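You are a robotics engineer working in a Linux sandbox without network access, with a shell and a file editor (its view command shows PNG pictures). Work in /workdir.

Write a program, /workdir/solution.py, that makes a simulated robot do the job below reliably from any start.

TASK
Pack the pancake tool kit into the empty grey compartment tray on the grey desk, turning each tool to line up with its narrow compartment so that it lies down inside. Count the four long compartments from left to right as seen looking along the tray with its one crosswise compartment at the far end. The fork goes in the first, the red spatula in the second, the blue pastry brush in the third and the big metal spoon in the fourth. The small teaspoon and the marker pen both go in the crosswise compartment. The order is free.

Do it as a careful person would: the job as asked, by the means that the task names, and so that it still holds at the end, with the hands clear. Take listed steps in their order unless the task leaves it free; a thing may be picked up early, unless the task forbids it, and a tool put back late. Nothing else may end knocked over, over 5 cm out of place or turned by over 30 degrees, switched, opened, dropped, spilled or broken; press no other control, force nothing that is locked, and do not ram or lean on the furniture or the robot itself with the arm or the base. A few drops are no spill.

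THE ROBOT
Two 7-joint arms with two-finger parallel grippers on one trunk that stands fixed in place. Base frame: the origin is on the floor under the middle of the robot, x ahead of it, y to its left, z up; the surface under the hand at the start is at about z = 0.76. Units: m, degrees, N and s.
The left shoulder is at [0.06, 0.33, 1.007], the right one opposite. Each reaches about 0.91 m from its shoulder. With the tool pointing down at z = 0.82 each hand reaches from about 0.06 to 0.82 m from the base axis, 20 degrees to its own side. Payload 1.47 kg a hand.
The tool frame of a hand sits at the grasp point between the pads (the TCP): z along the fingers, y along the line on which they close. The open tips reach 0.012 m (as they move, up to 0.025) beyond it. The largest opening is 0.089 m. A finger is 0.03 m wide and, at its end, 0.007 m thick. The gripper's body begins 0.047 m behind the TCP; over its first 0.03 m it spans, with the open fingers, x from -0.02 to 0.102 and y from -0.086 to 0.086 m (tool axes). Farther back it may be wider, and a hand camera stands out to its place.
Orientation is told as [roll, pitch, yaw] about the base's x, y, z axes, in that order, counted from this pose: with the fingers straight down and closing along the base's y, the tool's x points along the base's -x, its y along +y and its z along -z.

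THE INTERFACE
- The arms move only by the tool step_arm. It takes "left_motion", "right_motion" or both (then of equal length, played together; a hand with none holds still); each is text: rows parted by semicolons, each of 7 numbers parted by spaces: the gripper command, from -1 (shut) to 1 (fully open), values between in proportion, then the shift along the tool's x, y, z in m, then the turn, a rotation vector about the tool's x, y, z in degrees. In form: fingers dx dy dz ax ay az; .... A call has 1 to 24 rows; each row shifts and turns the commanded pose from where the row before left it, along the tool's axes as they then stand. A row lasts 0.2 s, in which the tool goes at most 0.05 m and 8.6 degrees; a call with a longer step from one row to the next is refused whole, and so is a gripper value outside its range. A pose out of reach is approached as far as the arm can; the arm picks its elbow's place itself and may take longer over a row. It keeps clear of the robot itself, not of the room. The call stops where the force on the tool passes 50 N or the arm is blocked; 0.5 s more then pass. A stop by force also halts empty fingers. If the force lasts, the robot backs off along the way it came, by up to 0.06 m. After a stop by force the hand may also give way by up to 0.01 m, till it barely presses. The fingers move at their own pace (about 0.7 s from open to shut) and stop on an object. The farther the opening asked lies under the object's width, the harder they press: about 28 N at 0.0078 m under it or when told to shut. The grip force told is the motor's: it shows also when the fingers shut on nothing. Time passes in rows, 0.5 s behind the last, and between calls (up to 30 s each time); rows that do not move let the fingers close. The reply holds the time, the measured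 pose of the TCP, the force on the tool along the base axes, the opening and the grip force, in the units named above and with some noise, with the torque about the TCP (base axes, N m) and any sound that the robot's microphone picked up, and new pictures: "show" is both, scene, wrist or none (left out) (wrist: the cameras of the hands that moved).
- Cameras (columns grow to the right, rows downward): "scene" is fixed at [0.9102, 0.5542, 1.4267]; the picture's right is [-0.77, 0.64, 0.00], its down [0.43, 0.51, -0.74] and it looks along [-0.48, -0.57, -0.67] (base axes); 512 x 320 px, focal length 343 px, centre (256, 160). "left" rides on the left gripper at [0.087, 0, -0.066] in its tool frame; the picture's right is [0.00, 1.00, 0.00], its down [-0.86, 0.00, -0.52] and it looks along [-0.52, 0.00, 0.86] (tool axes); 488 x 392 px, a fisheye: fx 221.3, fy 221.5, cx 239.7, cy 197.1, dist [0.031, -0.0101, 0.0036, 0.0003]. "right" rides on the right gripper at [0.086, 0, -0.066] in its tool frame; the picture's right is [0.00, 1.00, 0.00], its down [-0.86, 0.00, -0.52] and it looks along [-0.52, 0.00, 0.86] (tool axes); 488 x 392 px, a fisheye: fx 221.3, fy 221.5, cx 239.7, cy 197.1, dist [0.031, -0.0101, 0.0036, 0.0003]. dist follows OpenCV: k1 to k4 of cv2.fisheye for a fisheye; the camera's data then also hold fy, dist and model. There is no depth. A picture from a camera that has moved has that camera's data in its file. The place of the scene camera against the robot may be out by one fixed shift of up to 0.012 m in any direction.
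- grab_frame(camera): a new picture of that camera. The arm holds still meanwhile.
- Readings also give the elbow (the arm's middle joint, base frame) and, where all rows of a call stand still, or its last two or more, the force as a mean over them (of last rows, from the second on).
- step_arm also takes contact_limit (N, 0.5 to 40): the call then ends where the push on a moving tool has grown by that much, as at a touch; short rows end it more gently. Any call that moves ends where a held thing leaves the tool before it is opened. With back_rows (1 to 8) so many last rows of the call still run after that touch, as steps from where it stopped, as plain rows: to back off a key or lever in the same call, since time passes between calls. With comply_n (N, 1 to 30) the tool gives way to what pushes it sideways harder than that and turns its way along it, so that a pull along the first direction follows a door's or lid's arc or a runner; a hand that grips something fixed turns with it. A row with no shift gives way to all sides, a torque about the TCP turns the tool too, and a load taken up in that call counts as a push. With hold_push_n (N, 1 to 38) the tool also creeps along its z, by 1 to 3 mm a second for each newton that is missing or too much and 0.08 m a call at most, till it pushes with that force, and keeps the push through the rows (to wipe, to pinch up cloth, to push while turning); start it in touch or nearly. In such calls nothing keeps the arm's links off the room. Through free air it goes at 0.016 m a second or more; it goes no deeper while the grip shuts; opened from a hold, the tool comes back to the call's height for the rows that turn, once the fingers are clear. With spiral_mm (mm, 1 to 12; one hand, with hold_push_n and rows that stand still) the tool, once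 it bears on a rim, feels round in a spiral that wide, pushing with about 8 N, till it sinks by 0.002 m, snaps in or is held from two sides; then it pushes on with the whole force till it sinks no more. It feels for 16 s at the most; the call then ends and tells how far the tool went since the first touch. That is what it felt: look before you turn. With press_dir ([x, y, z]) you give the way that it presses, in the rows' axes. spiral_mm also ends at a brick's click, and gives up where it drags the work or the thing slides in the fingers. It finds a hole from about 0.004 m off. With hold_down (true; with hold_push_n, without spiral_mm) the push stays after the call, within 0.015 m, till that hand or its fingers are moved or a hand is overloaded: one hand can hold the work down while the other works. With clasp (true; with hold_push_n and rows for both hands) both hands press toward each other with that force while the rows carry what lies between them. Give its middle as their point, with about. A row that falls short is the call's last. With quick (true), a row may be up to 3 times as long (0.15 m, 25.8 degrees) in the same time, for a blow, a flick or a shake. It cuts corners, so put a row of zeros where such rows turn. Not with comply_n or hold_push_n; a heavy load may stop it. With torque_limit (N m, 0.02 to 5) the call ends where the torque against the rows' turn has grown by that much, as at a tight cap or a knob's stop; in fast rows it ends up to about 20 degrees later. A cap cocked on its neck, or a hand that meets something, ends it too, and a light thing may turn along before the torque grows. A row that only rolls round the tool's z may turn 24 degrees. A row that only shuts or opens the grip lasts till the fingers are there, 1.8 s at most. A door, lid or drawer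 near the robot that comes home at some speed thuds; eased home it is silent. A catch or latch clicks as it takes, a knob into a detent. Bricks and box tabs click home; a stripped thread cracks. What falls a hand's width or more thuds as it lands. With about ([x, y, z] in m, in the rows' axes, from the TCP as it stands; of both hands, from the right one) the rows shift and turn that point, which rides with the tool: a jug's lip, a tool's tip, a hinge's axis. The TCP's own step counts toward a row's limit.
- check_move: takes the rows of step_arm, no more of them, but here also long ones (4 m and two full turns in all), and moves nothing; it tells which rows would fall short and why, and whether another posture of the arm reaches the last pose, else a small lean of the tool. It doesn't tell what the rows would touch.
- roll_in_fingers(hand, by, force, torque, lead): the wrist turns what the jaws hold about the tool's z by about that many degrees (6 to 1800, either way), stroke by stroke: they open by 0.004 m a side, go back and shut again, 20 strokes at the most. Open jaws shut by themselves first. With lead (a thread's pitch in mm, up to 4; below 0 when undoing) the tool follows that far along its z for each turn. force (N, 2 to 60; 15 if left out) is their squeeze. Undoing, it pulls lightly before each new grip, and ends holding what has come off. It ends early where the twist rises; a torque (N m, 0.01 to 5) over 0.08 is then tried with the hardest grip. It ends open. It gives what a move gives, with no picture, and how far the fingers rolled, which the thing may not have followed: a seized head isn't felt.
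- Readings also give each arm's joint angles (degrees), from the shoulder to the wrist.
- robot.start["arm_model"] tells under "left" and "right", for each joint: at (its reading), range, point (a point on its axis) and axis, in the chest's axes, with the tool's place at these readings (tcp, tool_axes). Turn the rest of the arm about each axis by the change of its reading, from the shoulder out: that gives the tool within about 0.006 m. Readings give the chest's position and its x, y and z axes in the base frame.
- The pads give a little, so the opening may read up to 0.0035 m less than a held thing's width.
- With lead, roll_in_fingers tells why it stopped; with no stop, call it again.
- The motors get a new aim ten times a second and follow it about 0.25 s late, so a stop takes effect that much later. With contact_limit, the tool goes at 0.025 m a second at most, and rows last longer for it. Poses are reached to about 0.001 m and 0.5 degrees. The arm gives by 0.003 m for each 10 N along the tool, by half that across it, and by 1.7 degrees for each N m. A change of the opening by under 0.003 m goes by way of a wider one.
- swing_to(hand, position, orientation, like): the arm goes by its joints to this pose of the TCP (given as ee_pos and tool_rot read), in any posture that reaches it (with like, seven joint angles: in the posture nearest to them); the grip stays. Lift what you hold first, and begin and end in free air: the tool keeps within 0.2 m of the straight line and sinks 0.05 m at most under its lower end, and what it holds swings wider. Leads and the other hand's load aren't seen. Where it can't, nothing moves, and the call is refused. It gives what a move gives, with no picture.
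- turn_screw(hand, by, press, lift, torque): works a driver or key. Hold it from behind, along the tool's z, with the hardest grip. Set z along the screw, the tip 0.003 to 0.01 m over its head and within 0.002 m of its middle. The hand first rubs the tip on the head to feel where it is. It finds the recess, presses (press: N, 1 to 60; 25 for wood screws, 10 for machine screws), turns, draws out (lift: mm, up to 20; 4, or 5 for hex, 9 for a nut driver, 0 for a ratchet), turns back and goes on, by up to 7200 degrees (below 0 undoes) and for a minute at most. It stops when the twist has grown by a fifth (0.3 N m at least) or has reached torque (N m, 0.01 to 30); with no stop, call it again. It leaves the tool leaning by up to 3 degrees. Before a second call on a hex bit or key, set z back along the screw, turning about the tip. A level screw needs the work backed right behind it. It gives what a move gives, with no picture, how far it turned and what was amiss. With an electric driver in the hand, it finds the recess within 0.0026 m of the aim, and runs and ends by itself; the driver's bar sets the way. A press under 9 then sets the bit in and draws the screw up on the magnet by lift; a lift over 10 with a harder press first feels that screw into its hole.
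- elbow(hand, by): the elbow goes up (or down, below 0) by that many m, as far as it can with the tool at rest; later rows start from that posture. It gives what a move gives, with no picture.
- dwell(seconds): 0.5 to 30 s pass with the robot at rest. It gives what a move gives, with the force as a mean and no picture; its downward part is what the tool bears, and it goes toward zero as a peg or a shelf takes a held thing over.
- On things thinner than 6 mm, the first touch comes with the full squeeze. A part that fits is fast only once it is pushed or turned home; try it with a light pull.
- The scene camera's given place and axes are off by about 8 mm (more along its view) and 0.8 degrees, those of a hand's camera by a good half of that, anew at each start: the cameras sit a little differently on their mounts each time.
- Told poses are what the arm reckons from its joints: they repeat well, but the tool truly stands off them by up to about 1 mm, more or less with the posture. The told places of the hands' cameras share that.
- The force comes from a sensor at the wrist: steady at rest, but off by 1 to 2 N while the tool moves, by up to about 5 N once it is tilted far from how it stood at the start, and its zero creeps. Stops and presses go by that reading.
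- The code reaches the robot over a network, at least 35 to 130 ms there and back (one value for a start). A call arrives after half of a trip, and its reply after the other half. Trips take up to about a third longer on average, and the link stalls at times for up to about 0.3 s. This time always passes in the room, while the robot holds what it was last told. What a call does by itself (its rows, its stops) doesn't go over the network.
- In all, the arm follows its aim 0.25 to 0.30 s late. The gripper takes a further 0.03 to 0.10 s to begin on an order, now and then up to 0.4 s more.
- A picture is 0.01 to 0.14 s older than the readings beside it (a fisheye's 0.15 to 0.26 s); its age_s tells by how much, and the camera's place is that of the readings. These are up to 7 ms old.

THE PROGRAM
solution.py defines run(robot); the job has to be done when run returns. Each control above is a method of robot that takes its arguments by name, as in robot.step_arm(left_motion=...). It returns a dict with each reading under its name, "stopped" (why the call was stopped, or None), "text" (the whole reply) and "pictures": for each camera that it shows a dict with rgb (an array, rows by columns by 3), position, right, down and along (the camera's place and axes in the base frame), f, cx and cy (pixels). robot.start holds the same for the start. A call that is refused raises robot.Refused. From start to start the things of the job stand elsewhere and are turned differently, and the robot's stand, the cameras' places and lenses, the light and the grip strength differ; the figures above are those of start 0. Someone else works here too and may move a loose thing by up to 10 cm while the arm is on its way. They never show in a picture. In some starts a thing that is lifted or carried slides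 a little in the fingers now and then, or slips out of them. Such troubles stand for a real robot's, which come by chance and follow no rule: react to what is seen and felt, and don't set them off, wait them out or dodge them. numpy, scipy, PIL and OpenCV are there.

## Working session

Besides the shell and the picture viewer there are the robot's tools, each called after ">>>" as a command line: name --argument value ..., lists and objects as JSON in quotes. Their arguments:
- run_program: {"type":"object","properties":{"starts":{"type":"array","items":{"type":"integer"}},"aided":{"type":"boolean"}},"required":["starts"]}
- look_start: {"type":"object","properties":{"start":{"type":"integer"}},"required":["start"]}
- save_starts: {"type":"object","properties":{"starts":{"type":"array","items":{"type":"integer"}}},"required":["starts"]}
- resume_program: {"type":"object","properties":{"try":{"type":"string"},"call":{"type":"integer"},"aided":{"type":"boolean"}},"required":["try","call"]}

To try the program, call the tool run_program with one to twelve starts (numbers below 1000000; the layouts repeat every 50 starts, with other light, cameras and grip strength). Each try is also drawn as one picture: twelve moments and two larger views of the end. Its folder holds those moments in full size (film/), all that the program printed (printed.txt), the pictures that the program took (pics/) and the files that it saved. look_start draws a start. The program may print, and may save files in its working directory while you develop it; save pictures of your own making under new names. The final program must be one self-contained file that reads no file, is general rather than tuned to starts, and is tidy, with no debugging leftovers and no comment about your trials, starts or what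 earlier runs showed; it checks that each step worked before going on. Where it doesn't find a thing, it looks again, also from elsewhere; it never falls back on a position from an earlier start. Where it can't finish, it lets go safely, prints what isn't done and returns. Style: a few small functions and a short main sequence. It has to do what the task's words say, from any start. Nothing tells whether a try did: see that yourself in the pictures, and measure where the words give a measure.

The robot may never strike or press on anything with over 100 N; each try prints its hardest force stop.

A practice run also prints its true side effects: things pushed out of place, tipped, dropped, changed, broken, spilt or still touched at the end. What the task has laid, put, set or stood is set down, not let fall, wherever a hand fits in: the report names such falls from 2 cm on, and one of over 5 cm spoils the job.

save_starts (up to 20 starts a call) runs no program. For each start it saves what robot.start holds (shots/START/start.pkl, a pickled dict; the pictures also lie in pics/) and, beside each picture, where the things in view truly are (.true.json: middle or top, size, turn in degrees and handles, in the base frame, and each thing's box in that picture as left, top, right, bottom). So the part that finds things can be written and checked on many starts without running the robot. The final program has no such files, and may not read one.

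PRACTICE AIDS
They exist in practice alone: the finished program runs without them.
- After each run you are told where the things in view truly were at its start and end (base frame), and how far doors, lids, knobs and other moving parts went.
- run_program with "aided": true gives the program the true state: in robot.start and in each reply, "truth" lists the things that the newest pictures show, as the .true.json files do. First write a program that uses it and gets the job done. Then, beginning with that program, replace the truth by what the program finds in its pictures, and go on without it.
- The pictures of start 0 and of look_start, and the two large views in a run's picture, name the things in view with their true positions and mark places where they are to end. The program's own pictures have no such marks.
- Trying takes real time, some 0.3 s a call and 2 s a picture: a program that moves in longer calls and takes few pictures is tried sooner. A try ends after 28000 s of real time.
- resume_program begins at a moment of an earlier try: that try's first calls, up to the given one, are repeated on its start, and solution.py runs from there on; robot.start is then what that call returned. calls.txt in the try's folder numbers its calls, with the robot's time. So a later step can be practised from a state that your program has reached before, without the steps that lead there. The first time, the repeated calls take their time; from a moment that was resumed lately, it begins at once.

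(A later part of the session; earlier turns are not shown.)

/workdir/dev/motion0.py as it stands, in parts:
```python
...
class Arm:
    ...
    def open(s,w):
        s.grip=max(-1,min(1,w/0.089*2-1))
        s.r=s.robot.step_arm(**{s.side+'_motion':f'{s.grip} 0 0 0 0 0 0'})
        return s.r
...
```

>>> run_program --starts '[304,306,307,310,311,314,315,316,317,318,321,322]'

```text
start 304: the program ran to its end; ended at 873 s after 185 calls; force stops 0; side effects: none; picture: runs/027_start304/film.png
truly, at the start (base frame, m): fork middle [0.337, -0.155, 0.771], turned -79.0 degrees; cutlery top [0.478, -0.033, 0.764], turned 0.0 degrees; silicone spatula middle [0.474, 0.301, 0.766], turned 3.0 degrees; cutlery top [0.546, -0.033, 0.764], turned 0.0 degrees; pastry brush middle [0.45, 0.21, 0.766], turned 0.0 degrees; cutlery top [0.614, -0.033, 0.764], turned 0.0 degrees; spoon middle [0.706, -0.236, 0.769], turned 12.0 degrees; cutlery top [0.682, -0.033, 0.764], turned 0.0 degrees; teaspoon middle [0.412, -0.279, 0.767], turned 84.0 degrees; cutlery top [0.58, 0.138, 0.764], turned 0.0 degrees; marker pen middle [0.787, 0.114, 0.769], turned -83.0 degrees; cutlery tray middle [0.58, 0.0, 0.785], turned 0.0 degrees
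truly, at the end (base frame, m): fork middle [0.477, -0.033, 0.775], turned -89.0 degrees; cutlery top [0.478, -0.033, 0.764], turned 0.0 degrees; silicone spatula middle [0.545, -0.031, 0.77], turned -90.0 degrees; cutlery top [0.546, -0.033, 0.764], turned 0.0 degrees; pastry brush middle [0.614, -0.031, 0.77], turned -90.0 degrees; cutlery top [0.614, -0.033, 0.764], turned 0.0 degrees; spoon middle [0.682, -0.028, 0.773], turned 90.0 degrees; cutlery top [0.682, -0.033, 0.764], turned 0.0 degrees; teaspoon middle [0.527, 0.133, 0.771], turned 176.0 degrees; cutlery top [0.58, 0.138, 0.764], turned 0.0 degrees; marker pen middle [0.633, 0.138, 0.773], turned -5.0 degrees; water bottle middle [0.748, 0.615, 0.92], turned 20.0 degrees

start 306: the program ran to its end; ended at 852 s after 185 calls; force stops 0; side effects: none; picture: runs/027_start306/film.png
truly, at the start (base frame, m): fork middle [0.364, -0.179, 0.771], turned 3.0 degrees; cutlery top [0.378, 0.017, 0.764], turned 0.0 degrees; silicone spatula middle [0.4, 0.35, 0.766], turned 0.0 degrees; cutlery top [0.446, 0.017, 0.764], turned 0.0 degrees; pastry brush middle [0.35, 0.26, 0.766], turned 0.0 degrees; cutlery top [0.514, 0.017, 0.764], turned 0.0 degrees; spoon middle [0.597, -0.2, 0.769], turned 161.0 degrees; cutlery top [0.582, 0.017, 0.764], turned 0.0 degrees; teaspoon middle [0.373, -0.244, 0.767], turned -165.0 degrees; cutlery top [0.48, 0.188, 0.764], turned 0.0 degrees; marker pen middle [0.713, 0.179, 0.769], turned 84.0 degrees; cutlery tray middle [0.48, 0.05, 0.785], turned 0.0 degrees
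truly, at the end (base frame, m): fork middle [0.378, 0.017, 0.775], turned 90.0 degrees; cutlery top [0.378, 0.017, 0.764], turned 0.0 degrees; silicone spatula middle [0.447, 0.02, 0.771], turned -90.0 degrees; cutlery top [0.446, 0.017, 0.764], turned 0.0 degrees; pastry brush middle [0.515, 0.019, 0.77], turned -90.0 degrees; cutlery top [0.514, 0.017, 0.764], turned 0.0 degrees; spoon middle [0.581, 0.02, 0.773], turned -91.0 degrees; cutlery top [0.582, 0.017, 0.764], turned 0.0 degrees; teaspoon middle [0.429, 0.183, 0.771], turned 174.0 degrees; cutlery top [0.48, 0.188, 0.764], turned 0.0 degrees; marker pen middle [0.53, 0.191, 0.773], turned -5.0 degrees; bottle cap middle [0.648, 0.665, 1.075], turned 20.0 degrees; water bottle middle [0.648, 0.665, 0.92], turned 20.0 degrees

start 307: the program ran to its end; ended at 940 s after 218 calls; force stops 0; side effects: none; picture: runs/027_start307/film.png
truly, at the start (base frame, m): fork middle [0.35, -0.26, 0.771], turned 0.0 degrees; cutlery top [0.33, 0.068, 0.764], turned -96.0 degrees; silicone spatula middle [0.4, 0.25, 0.766], turned 0.0 degrees; cutlery top [0.323, 0.0, 0.764], turned -96.0 degrees; pastry brush middle [0.35, 0.16, 0.766], turned 0.0 degrees; cutlery top [0.315, -0.067, 0.764], turned -96.0 degrees; spoon middle [0.771, -0.263, 0.769], turned 173.0 degrees; cutlery top [0.308, -0.135, 0.764], turned -96.0 degrees; teaspoon middle [0.391, -0.324, 0.767], turned 174.0 degrees; cutlery top [0.489, -0.052, 0.764], turned -96.0 degrees; marker pen middle [0.655, 0.064, 0.769], turned -138.0 degrees; cutlery tray middle [0.352, -0.037, 0.785], turned -96.0 degrees
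truly, at the end (base frame, m): fork middle [0.333, 0.067, 0.775], turned -6.0 degrees; cutlery top [0.331, 0.068, 0.764], turned -96.0 degrees; silicone spatula middle [0.324, -0.001, 0.77], turned -6.0 degrees; cutlery top [0.324, 0.0, 0.764], turned -96.0 degrees; pastry brush middle [0.316, -0.067, 0.77], turned -6.0 degrees; cutlery top [0.316, -0.067, 0.764], turned -96.0 degrees; spoon middle [0.311, -0.134, 0.773], turned 173.0 degrees; cutlery top [0.309, -0.135, 0.764], turned -96.0 degrees; teaspoon middle [0.49, -0.102, 0.771], turned -105.0 degrees; cutlery top [0.49, -0.052, 0.764], turned -96.0 degrees; marker pen middle [0.493, 0.001, 0.773], turned -101.0 degrees; bottle cap middle [0.648, 0.565, 1.075], turned 20.0 degrees; water bottle middle [0.648, 0.565, 0.92], turned 20.0 degrees
teaspoon: it slipped out of the fingers
teaspoon: it slipped out of the fingers
pastry brush: the fingers did not close on its handle

start 310: the program ran to its end; ended at 822 s after 178 calls; force stops 0; side effects: none; picture: runs/027_start310/film.png
truly, at the start (base frame, m): fork middle [0.35, -0.26, 0.771], turned 0.0 degrees; cutlery top [0.454, -0.159, 0.764], turned 98.0 degrees; silicone spatula middle [0.4, 0.25, 0.766], turned 0.0 degrees; cutlery top [0.444, -0.092, 0.764], turned 98.0 degrees; pastry brush middle [0.325, 0.157, 0.766], turned 4.0 degrees; cutlery top [0.435, -0.025, 0.764], turned 98.0 degrees; spoon middle [0.793, -0.302, 0.769], turned 59.0 degrees; cutlery top [0.425, 0.043, 0.764], turned 98.0 degrees; teaspoon middle [0.313, -0.321, 0.767], turned 178.0 degrees; cutlery top [0.27, -0.082, 0.764], turned 98.0 degrees; marker pen middle [0.7, 0.098, 0.769], turned 0.0 degrees; cutlery tray middle [0.407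, -0.063, 0.785], turned 98.0 degrees
truly, at the end (base frame, m): fork middle [0.455, -0.159, 0.775], turned 8.0 degrees; cutlery top [0.454, -0.159, 0.764], turned 98.0 degrees; silicone spatula middle [0.445, -0.091, 0.77], turned 8.0 degrees; cutlery top [0.445, -0.092, 0.764], turned 98.0 degrees; pastry brush middle [0.436, -0.024, 0.77], turned 8.0 degrees; cutlery top [0.435, -0.025, 0.764], turned 98.0 degrees; spoon middle [0.423, 0.043, 0.773], turned 8.0 degrees; cutlery top [0.426, 0.043, 0.764], turned 98.0 degrees; teaspoon middle [0.285, -0.131, 0.771], turned -87.0 degrees; cutlery top [0.271, -0.082, 0.764], turned 98.0 degrees; marker pen middle [0.26, -0.031, 0.773], turned -87.0 degrees; bottle cap middle [0.648, 0.565, 1.075], turned 20.0 degrees; water bottle middle [0.648, 0.565, 0.92], turned 20.0 degrees

start 311: the program ran to its end; ended at 1035 s after 233 calls; force stops 0; side effects: none; picture: runs/027_start311/film.png
truly, at the start (base frame, m): fork middle [0.4, -0.26, 0.771], turned 0.0 degrees; cutlery top [0.428, -0.083, 0.764], turned 0.0 degrees; silicone spatula middle [0.392, 0.255, 0.766], turned -4.0 degrees; cutlery top [0.496, -0.083, 0.764], turned 0.0 degrees; pastry brush middle [0.4, 0.16, 0.766], turned 0.0 degrees; cutlery top [0.564, -0.083, 0.764], turned 0.0 degrees; spoon middle [0.641, -0.341, 0.769], turned 173.0 degrees; cutlery top [0.632, -0.083, 0.764], turned 0.0 degrees; teaspoon middle [0.425, -0.346, 0.767], turned -149.0 degrees; cutlery top [0.53, 0.088, 0.764], turned 0.0 degrees; marker pen middle [0.783, 0.1, 0.769], turned -92.0 degrees; cutlery tray middle [0.53, -0.05, 0.785], turned 0.0 degrees
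truly, at the end (base frame, m): fork middle [0.427, -0.081, 0.766], turned 90.0 degrees; cutlery top [0.428, -0.083, 0.764], turned 0.0 degrees; silicone spatula middle [0.495, -0.082, 0.77], turned -90.0 degrees; cutlery top [0.496, -0.083, 0.764], turned 0.0 degrees; pastry brush middle [0.564, -0.084, 0.77], turned -90.0 degrees; cutlery top [0.564, -0.083, 0.764], turned 0.0 degrees; spoon middle [0.632, -0.081, 0.773], turned -92.0 degrees; cutlery top [0.632, -0.083, 0.764], turned 0.0 degrees; teaspoon middle [0.483, 0.082, 0.771], turned 175.0 degrees; cutlery top [0.53, 0.088, 0.764], turned 0.0 degrees; marker pen middle [0.581, 0.088, 0.773], turned -5.0 degrees; water bottle middle [0.698, 0.565, 0.92], turned 20.0 degrees
fork: stopped in row 17 (right hand): the held thing left the tool; the commanded pose is now the measured one
fork: it slipped out of the fingers
fork: the fingers did not close on its handle
red spatula: the fingers met something on the way down

start 314: the program ran to its end; ended at 879 s after 195 calls; force stops 0; side effects: none; picture: runs/027_start314/film.png
truly, at the start (base frame, m): fork middle [0.312, -0.34, 0.771], turned -156.0 degrees; cutlery top [0.378, -0.083, 0.764], turned 0.0 degrees; silicone spatula middle [0.4, 0.25, 0.766], turned 0.0 degrees; cutlery top [0.446, -0.083, 0.764], turned 0.0 degrees; pastry brush middle [0.35, 0.16, 0.766], turned 0.0 degrees; cutlery top [0.514, -0.083, 0.764], turned 0.0 degrees; spoon middle [0.741, -0.317, 0.769], turned -82.0 degrees; cutlery top [0.582, -0.083, 0.764], turned 0.0 degrees; teaspoon middle [0.256, -0.179, 0.767], turned 143.0 degrees; cutlery top [0.48, 0.088, 0.764], turned 0.0 degrees; marker pen middle [0.779, 0.102, 0.769], turned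 -63.0 degrees; cutlery tray middle [0.48, -0.05, 0.785], turned 0.0 degrees
truly, at the end (base frame, m): fork middle [0.377, -0.081, 0.775], turned -89.0 degrees; cutlery top [0.378, -0.083, 0.764], turned 0.0 degrees; silicone spatula middle [0.446, -0.083, 0.77], turned -90.0 degrees; cutlery top [0.446, -0.083, 0.764], turned 0.0 degrees; pastry brush middle [0.515, -0.084, 0.77], turned -90.0 degrees; cutlery top [0.514, -0.083, 0.764], turned 0.0 degrees; spoon middle [0.582, -0.087, 0.773], turned 88.0 degrees; cutlery top [0.582, -0.083, 0.764], turned 0.0 degrees; teaspoon middle [0.428, 0.084, 0.771], turned 174.0 degrees; cutlery top [0.48, 0.088, 0.764], turned 0.0 degrees; marker pen middle [0.53, 0.09, 0.773], turned -5.0 degrees
big spoon: the fingers did not close on its handle

start 315: the program ran to its end; ended at 910 s after 201 calls; force stops 0; side effects: none; picture: runs/027_start315/film.png
truly, at the start (base frame, m): fork middle [0.225, -0.162, 0.771], turned -84.0 degrees; cutlery top [0.378, 0.017, 0.764], turned 0.0 degrees; silicone spatula middle [0.328, 0.344, 0.766], turned -11.0 degrees; cutlery top [0.446, 0.017, 0.764], turned 0.0 degrees; pastry brush middle [0.35, 0.26, 0.766], turned 0.0 degrees; cutlery top [0.514, 0.017, 0.764], turned 0.0 degrees; spoon middle [0.76, -0.099, 0.769], turned 111.0 degrees; cutlery top [0.582, 0.017, 0.764], turned 0.0 degrees; teaspoon middle [0.384, -0.247, 0.767], turned 97.0 degrees; cutlery top [0.48, 0.188, 0.764], turned 0.0 degrees; marker pen middle [0.787, 0.192, 0.769], turned -86.0 degrees; cutlery tray middle [0.48, 0.05, 0.785], turned 0.0 degrees
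truly, at the end (base frame, m): fork middle [0.379, 0.019, 0.775], turned -90.0 degrees; cutlery top [0.378, 0.017, 0.764], turned 0.0 degrees; silicone spatula middle [0.448, 0.02, 0.771], turned -90.0 degrees; cutlery top [0.446, 0.017, 0.764], turned 0.0 degrees; pastry brush middle [0.515, 0.017, 0.77], turned -90.0 degrees; cutlery top [0.514, 0.017, 0.764], turned 0.0 degrees; spoon middle [0.581, 0.015, 0.773], turned 90.0 degrees; cutlery top [0.582, 0.017, 0.764], turned 0.0 degrees; teaspoon middle [0.534, 0.193, 0.771], turned -6.0 degrees; cutlery top [0.48, 0.188, 0.764], turned 0.0 degrees; marker pen middle [0.427, 0.184, 0.773], turned -5.0 degrees
fork: the fingers did not close on its handle

start 316: the program ran to its end; ended at 998 s after 223 calls; force stops 0; side effects: none; picture: runs/027_start316/film.png
truly, at the start (base frame, m): fork middle [0.367, -0.029, 0.771], turned -95.0 degrees; cutlery top [0.669, -0.039, 0.764], turned 84.0 degrees; silicone spatula middle [0.45, 0.35, 0.766], turned 0.0 degrees; cutlery top [0.675, 0.029, 0.764], turned 84.0 degrees; pastry brush middle [0.298, 0.157, 0.766], turned 84.0 degrees; cutlery top [0.682, 0.097, 0.764], turned 84.0 degrees; spoon middle [0.64, -0.262, 0.769], turned 176.0 degrees; cutlery top [0.689, 0.164, 0.764], turned 84.0 degrees; teaspoon middle [0.368, -0.241, 0.767], turned 176.0 degrees; cutlery top [0.509, 0.08, 0.764], turned 84.0 degrees; marker pen middle [0.663, 0.259, 0.769], turned -175.0 degrees; cutlery tray middle [0.646, 0.066, 0.785], turned 84.0 degrees
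truly, at the end (base frame, m): fork middle [0.668, -0.037, 0.775], turned -6.0 degrees; cutlery top [0.669, -0.039, 0.764], turned 84.0 degrees; silicone spatula middle [0.675, 0.031, 0.77], turned -6.0 degrees; cutlery top [0.675, 0.029, 0.764], turned 84.0 degrees; pastry brush middle [0.676, 0.098, 0.77], turned 174.0 degrees; cutlery top [0.682, 0.097, 0.764], turned 84.0 degrees; spoon middle [0.703, 0.163, 0.773], turned 173.0 degrees; cutlery top [0.689, 0.164, 0.764], turned 84.0 degrees; teaspoon middle [0.512, 0.03, 0.771], turned -102.0 degrees; cutlery top [0.509, 0.08, 0.764], turned 84.0 degrees; marker pen middle [0.512, 0.131, 0.773], turned 79.0 degrees; water bottle middle [0.698, 0.665, 0.92], turned 20.0 degrees
big spoon: stopped in row 14 (right hand): the held thing left the tool; the commanded pose is now the measured one

start 317: the program ran to its end; ended at 838 s after 181 calls; force stops 0; side effects: none; picture: runs/027_start317/film.png
truly, at the start (base frame, m): fork middle [0.4, -0.21, 0.771], turned 0.0 degrees; cutlery top [0.636, -0.095, 0.764], turned 99.0 degrees; silicone spatula middle [0.366, 0.309, 0.766], turned -165.0 degrees; cutlery top [0.626, -0.028, 0.764], turned 99.0 degrees; pastry brush middle [0.4, 0.21, 0.766], turned 0.0 degrees; cutlery top [0.615, 0.04, 0.764], turned 99.0 degrees; spoon middle [0.661, -0.267, 0.769], turned 30.0 degrees; cutlery top [0.605, 0.107, 0.764], turned 99.0 degrees; teaspoon middle [0.381, -0.3, 0.767], turned 51.0 degrees; cutlery top [0.452, -0.02, 0.764], turned 99.0 degrees; marker pen middle [0.588, 0.237, 0.769], turned 10.0 degrees; cutlery tray middle [0.588, 0.001, 0.785], turned 99.0 degrees
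truly, at the end (base frame, m): fork middle [0.638, -0.094, 0.775], turned 9.0 degrees; cutlery top [0.636, -0.095, 0.764], turned 99.0 degrees; silicone spatula middle [0.626, -0.027, 0.77], turned -171.0 degrees; cutlery top [0.626, -0.028, 0.764], turned 99.0 degrees; pastry brush middle [0.616, 0.04, 0.77], turned 9.0 degrees; cutlery top [0.616, 0.04, 0.764], turned 99.0 degrees; spoon middle [0.605, 0.109, 0.773], turned 10.0 degrees; cutlery top [0.605, 0.107, 0.764], turned 99.0 degrees; teaspoon middle [0.439, 0.033, 0.771], turned 95.0 degrees; cutlery top [0.452, -0.02, 0.764], turned 99.0 degrees; marker pen middle [0.461, -0.071, 0.773], turned -86.0 degrees; water bottle middle [0.698, 0.615, 0.92], turned 20.0 degrees

start 318: the program ran to its end; ended at 904 s after 212 calls; force stops 0; side effects: none; picture: runs/027_start318/film.png
truly, at the start (base frame, m): fork middle [0.256, -0.085, 0.771], turned -58.0 degrees; cutlery top [0.378, 0.017, 0.764], turned 0.0 degrees; silicone spatula middle [0.4, 0.35, 0.766], turned 0.0 degrees; cutlery top [0.446, 0.017, 0.764], turned 0.0 degrees; pastry brush middle [0.352, 0.283, 0.766], turned -3.0 degrees; cutlery top [0.514, 0.017, 0.764], turned 0.0 degrees; spoon middle [0.679, 0.046, 0.769], turned 92.0 degrees; cutlery top [0.582, 0.017, 0.764], turned 0.0 degrees; teaspoon middle [0.265, -0.247, 0.767], turned 35.0 degrees; cutlery top [0.48, 0.188, 0.764], turned 0.0 degrees; marker pen middle [0.58, 0.34, 0.769], turned -97.0 degrees; cutlery tray middle [0.48, 0.05, 0.785], turned 0.0 degrees
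truly, at the end (base frame, m): fork middle [0.377, 0.022, 0.775], turned -90.0 degrees; cutlery top [0.378, 0.018, 0.764], turned 0.0 degrees; silicone spatula middle [0.445, 0.021, 0.77], turned -90.0 degrees; cutlery top [0.446, 0.018, 0.764], turned 0.0 degrees; pastry brush middle [0.511, 0.02, 0.77], turned -90.0 degrees; cutlery top [0.514, 0.018, 0.764], turned 0.0 degrees; spoon middle [0.58, 0.016, 0.773], turned 90.0 degrees; cutlery top [0.582, 0.018, 0.764], turned 0.0 degrees; teaspoon middle [0.531, 0.196, 0.771], turned -6.0 degrees; cutlery top [0.48, 0.189, 0.764], turned 0.0 degrees; marker pen middle [0.426, 0.186, 0.773], turned -5.0 degrees
teaspoon: the fingers did not close on its handle

start 321: the program ran to its end; ended at 895 s after 209 calls; force stops 0; side effects: none; picture: runs/027_start321/film.png
truly, at the start (base frame, m): fork middle [0.269, -0.084, 0.771], turned 76.0 degrees; cutlery top [0.378, 0.017, 0.764], turned 0.0 degrees; silicone spatula middle [0.4, 0.35, 0.766], turned 0.0 degrees; cutlery top [0.446, 0.017, 0.764], turned 0.0 degrees; pastry brush middle [0.35, 0.26, 0.766], turned 0.0 degrees; cutlery top [0.514, 0.017, 0.764], turned 0.0 degrees; spoon middle [0.773, -0.019, 0.769], turned -4.0 degrees; cutlery top [0.582, 0.017, 0.764], turned 0.0 degrees; teaspoon middle [0.551, -0.249, 0.767], turned 0.0 degrees; cutlery top [0.48, 0.188, 0.764], turned 0.0 degrees; marker pen middle [0.665, 0.213, 0.769], turned -83.0 degrees; cutlery tray middle [0.48, 0.05, 0.785], turned 0.0 degrees
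truly, at the end (base frame, m): fork middle [0.378, 0.017, 0.775], turned 90.0 degrees; cutlery top [0.378, 0.017, 0.764], turned 0.0 degrees; silicone spatula middle [0.447, 0.017, 0.77], turned -90.0 degrees; cutlery top [0.446, 0.017, 0.764], turned 0.0 degrees; pastry brush middle [0.514, 0.017, 0.77], turned -90.0 degrees; cutlery top [0.514, 0.017, 0.764], turned 0.0 degrees; spoon middle [0.581, 0.015, 0.773], turned 92.0 degrees; cutlery top [0.582, 0.017, 0.764], turned 0.0 degrees; teaspoon middle [0.532, 0.195, 0.771], turned -5.0 degrees; cutlery top [0.48, 0.188, 0.764], turned 0.0 degrees; marker pen middle [0.429, 0.185, 0.773], turned -5.0 degrees
fork: the fingers did not close on its handle
big spoon: it slipped out of the fingers

start 322: the program ran to its end; ended at 875 s after 195 calls; force stops 0; side effects: none; picture: runs/027_start322/film.png
truly, at the start (base frame, m): fork middle [0.4, -0.21, 0.771], turned 0.0 degrees; cutlery top [0.428, -0.033, 0.764], turned 0.0 degrees; silicone spatula middle [0.45, 0.3, 0.766], turned 0.0 degrees; cutlery top [0.496, -0.033, 0.764], turned 0.0 degrees; pastry brush middle [0.296, 0.147, 0.766], turned -106.0 degrees; cutlery top [0.564, -0.033, 0.764], turned 0.0 degrees; spoon middle [0.817, -0.192, 0.769], turned 77.0 degrees; cutlery top [0.632, -0.033, 0.764], turned 0.0 degrees; teaspoon middle [0.422, -0.283, 0.767], turned -21.0 degrees; cutlery top [0.53, 0.138, 0.764], turned 0.0 degrees; marker pen middle [0.729, 0.082, 0.769], turned 66.0 degrees; cutlery tray middle [0.53, 0.0, 0.785], turned 0.0 degrees
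truly, at the end (base frame, m): fork middle [0.426, -0.032, 0.775], turned 90.0 degrees; cutlery top [0.428, -0.033, 0.764], turned 0.0 degrees; silicone spatula middle [0.497, -0.032, 0.77], turned -90.0 degrees; cutlery top [0.496, -0.033, 0.764], turned 0.0 degrees; pastry brush middle [0.563, -0.031, 0.77], turned -90.0 degrees; cutlery top [0.564, -0.033, 0.764], turned 0.0 degrees; spoon middle [0.631, -0.031, 0.773], turned 90.0 degrees; cutlery top [0.632, -0.033, 0.764], turned 0.0 degrees; teaspoon middle [0.585, 0.143, 0.771], turned -3.0 degrees; cutlery top [0.53, 0.138, 0.764], turned 0.0 degrees; marker pen middle [0.48, 0.138, 0.773], turned 175.0 degrees
fork: the fingers met something on the way down
```

```bash
cd /workdir && cmp solution.py runs/027_start322/solution.py && echo same; cmp solution.py solution_v3_final.py && echo same_v3; wc -l solution.py; ls runs/027_start311; ls runs/027_start311/pics | tail -20; cat runs/027_start311/printed.txt
```

```text
same
same_v3
1137 solution.py
calls.txt
film
film.png
pics
printed.txt
solution.py
244_right.json
244_right.png
246_right.json
246_right.png
249_right.json
249_right.png
251_right.json
251_right.png
253_right.json
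253_right.png
255_right.json
255_right.png
258_right.json
258_right.png
260_right.json
260_right.png
265_left.json
265_left.png
267_left.json
267_left.png
fork: stopped in row 17 (right hand): the held thing left the tool; the commanded pose is now the measured one
fork: it slipped out of the fingers
fork: the fingers did not close on its handle
red spatula: the fingers met something on the way down
```

View /workdir/runs/027_start311/film.png

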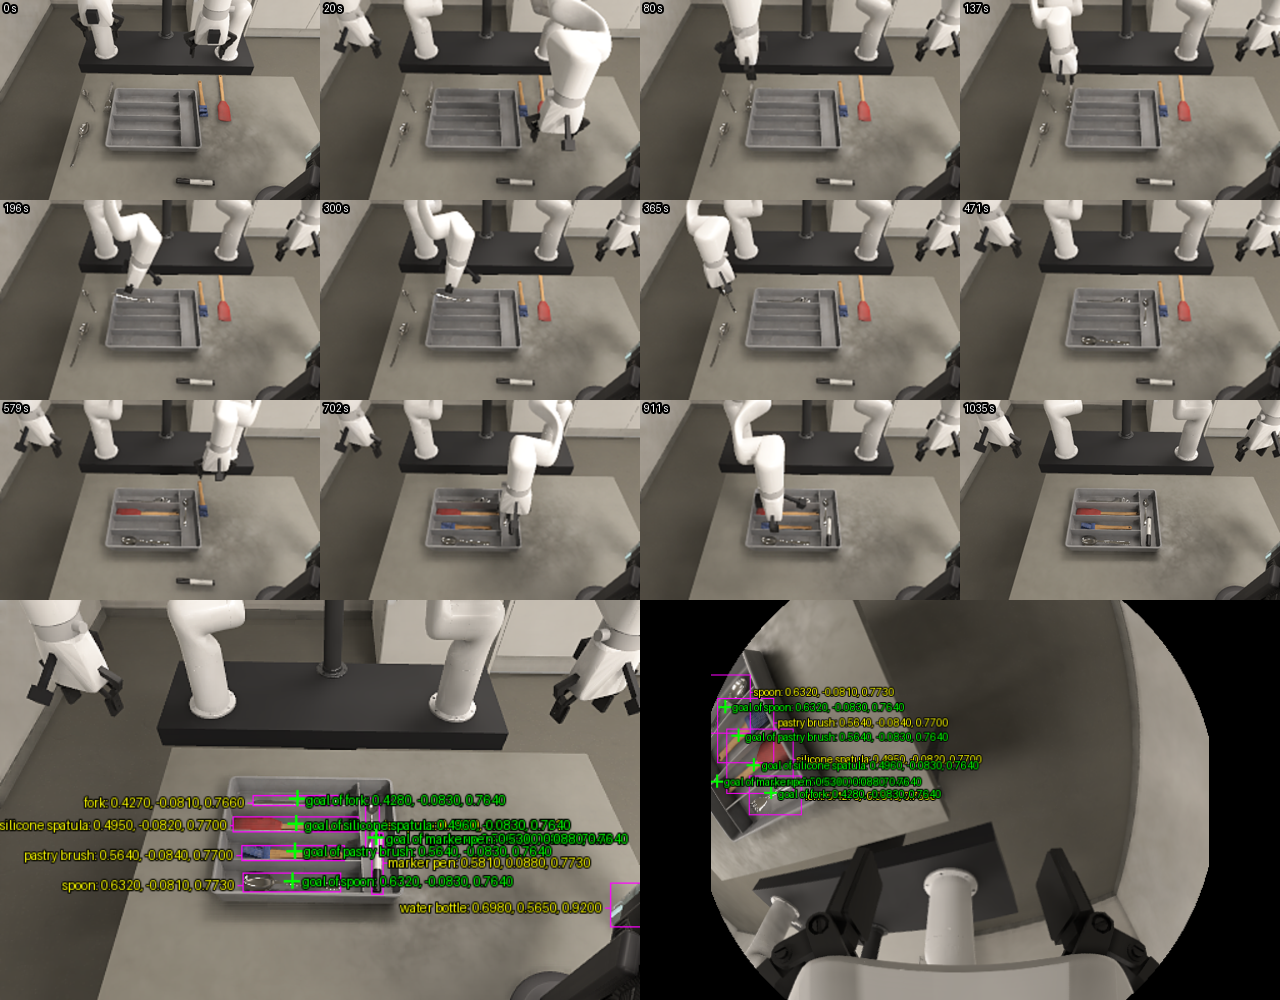

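```bash
cd /workdir && python3 - <<'E'
import json,glob,numpy as np
from PIL import Image
fs=sorted(glob.glob('runs/027_start311/pics/2[3-6]*_*.png'))
best=[]
for f in fs:
    j=json.load(open(f[:-4]+'.json'))
    p=np.array(j['position']);a=np.array(j['along'])
    d=np.array([0.427,-0.081,0.766])-p
    best.append((np.linalg.norm(d),np.degrees(np.arccos(d@a/np.linalg.norm(d))),f))
best=sorted(b for b in best if b[1]<40)
for b in best: print(b)
ims=[Image.open(b[2]).convert('RGB') for b in best[:4]]
W,H=ims[0].size
s=1.5
m=Image.new('RGB',(int(2*W*s),int(2*H*s)))
for i,im in enumerate(ims): m.paste(im.resize((int(W*s),int(H*s)),Image.LANCZOS),(int(i%2*W*s),int(i//2*H*s)))
m.save('/tmp/fork311.png')
E
```

```text
(np.float64(0.20653379868680088), np.float64(17.069671880065098), 'runs/027_start311/pics/240_right.png')
(np.float64(0.20961359688722486), np.float64(15.640981078143772), 'runs/027_start311/pics/242_right.png')
(np.float64(0.22551871319249764), np.float64(13.476421238649651), 'runs/027_start311/pics/253_right.png')
(np.float64(0.2312749446005771), np.float64(32.04676485044475), 'runs/027_start311/pics/258_right.png')
(np.float64(0.23863423895158042), np.float64(24.539436538419174), 'runs/027_start311/pics/255_right.png')
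(np.float64(0.2518964271282942), np.float64(35.00295951266645), 'runs/027_start311/pics/246_right.png')
(np.float64(0.3006791978172085), np.float64(33.85138920091929), 'runs/027_start311/pics/267_left.png')
(np.float64(0.32969498024689425), np.float64(39.69676265675514), 'runs/027_start311/pics/265_left.png')
(np.float64(0.3466094488036931), np.float64(34.0005723166382), 'runs/027_start311/pics/232_right.png')
(np.float64(0.3523395521368555), np.float64(14.233927769731164), 'runs/027_start311/pics/230_right.png')
(np.float64(0.3811104170709585), np.float64(12.090706673490935), 'runs/027_start311/pics/236_right.png')
(np.float64(0.49089861478720836), np.float64(22.30835233895411), 'runs/027_start311/pics/234_right.png')
```

View /tmp/fork311.png

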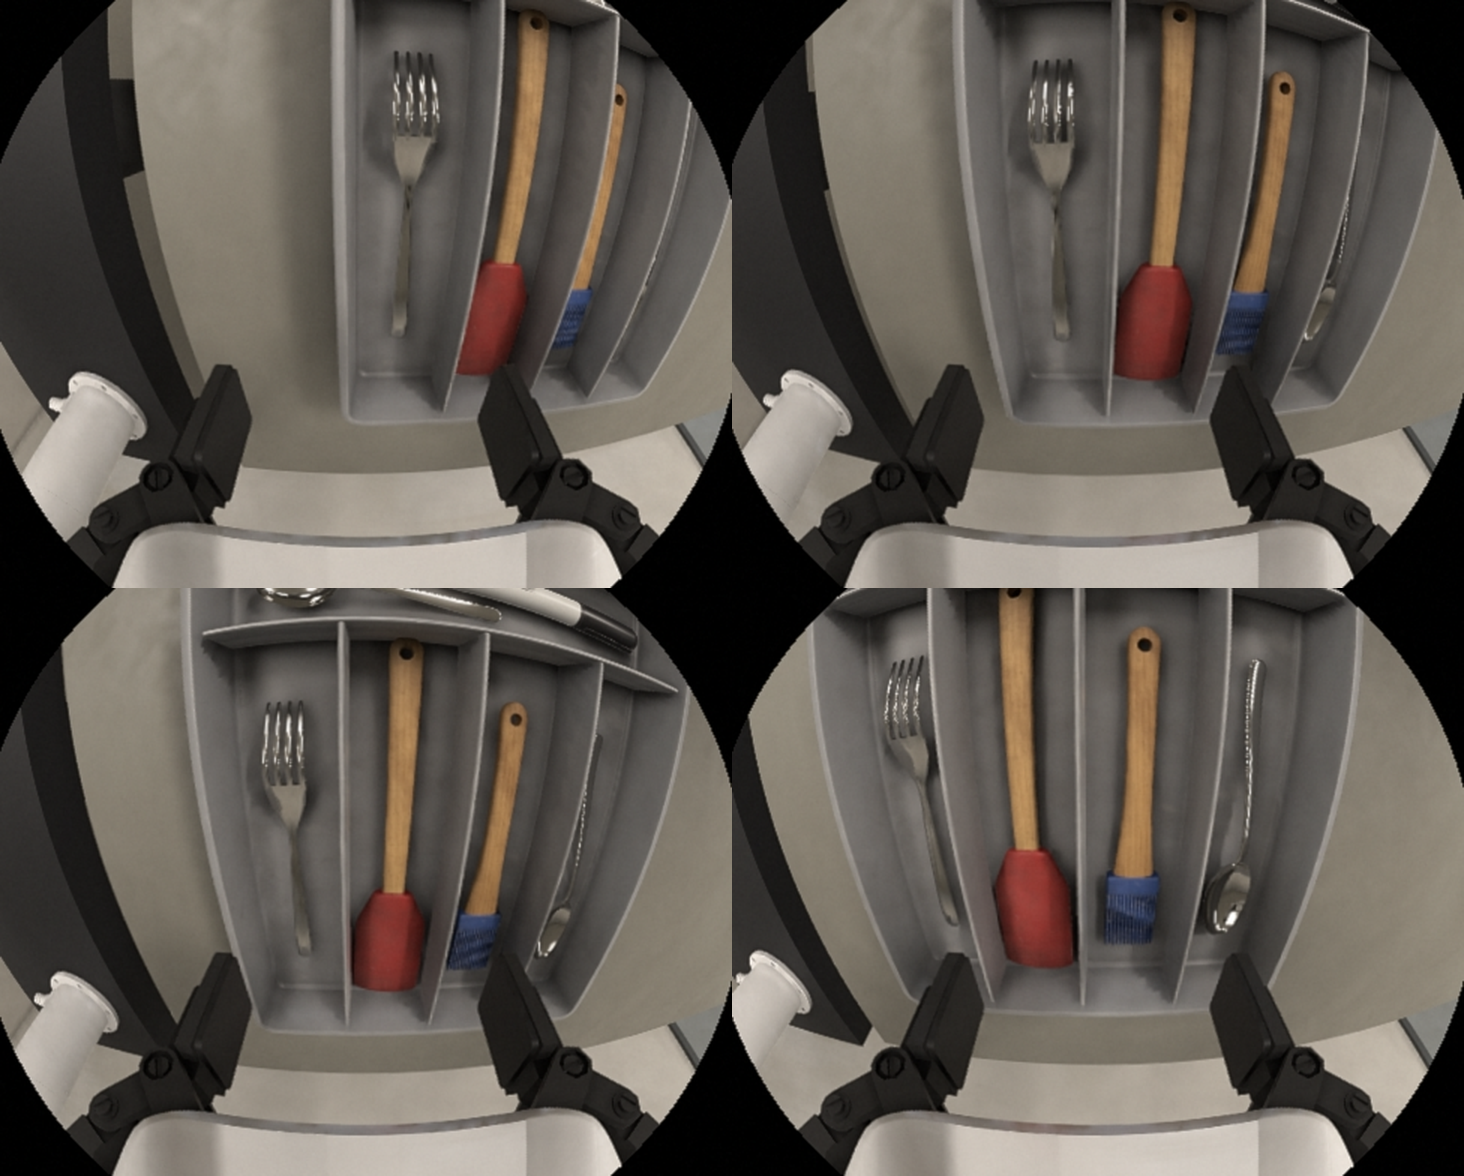

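```bash
cd /workdir && for d in runs/027_*; do echo "== $d"; cat $d/printed.txt; echo; done; grep -n "slipped out\|print(" solution.py; grep -n "open(\|truth\|DEV\|pickle\|imwrite\|\.save(" solution.py
```

```text
== runs/027_start304

== runs/027_start306

== runs/027_start307
teaspoon: it slipped out of the fingers
teaspoon: it slipped out of the fingers
pastry brush: the fingers did not close on its handle

== runs/027_start310

== runs/027_start311
fork: stopped in row 17 (right hand): the held thing left the tool; the commanded pose is now the measured one
fork: it slipped out of the fingers
fork: the fingers did not close on its handle
red spatula: the fingers met something on the way down

== runs/027_start314
big spoon: the fingers did not close on its handle

== runs/027_start315
fork: the fingers did not close on its handle

== runs/027_start316
big spoon: stopped in row 14 (right hand): the held thing left the tool; the commanded pose is now the measured one

== runs/027_start317

== runs/027_start318
teaspoon: the fingers did not close on its handle

== runs/027_start321
fork: the fingers did not close on its handle
big spoon: it slipped out of the fingers

== runs/027_start322
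fork: the fingers met something on the way down

597:            raise Setback("it slipped out of the fingers")
1121:                print(f"{tool.name}: {setback}")
1137:        print(f"Not done: the {tool.name} is not packed ({reason}).")
```

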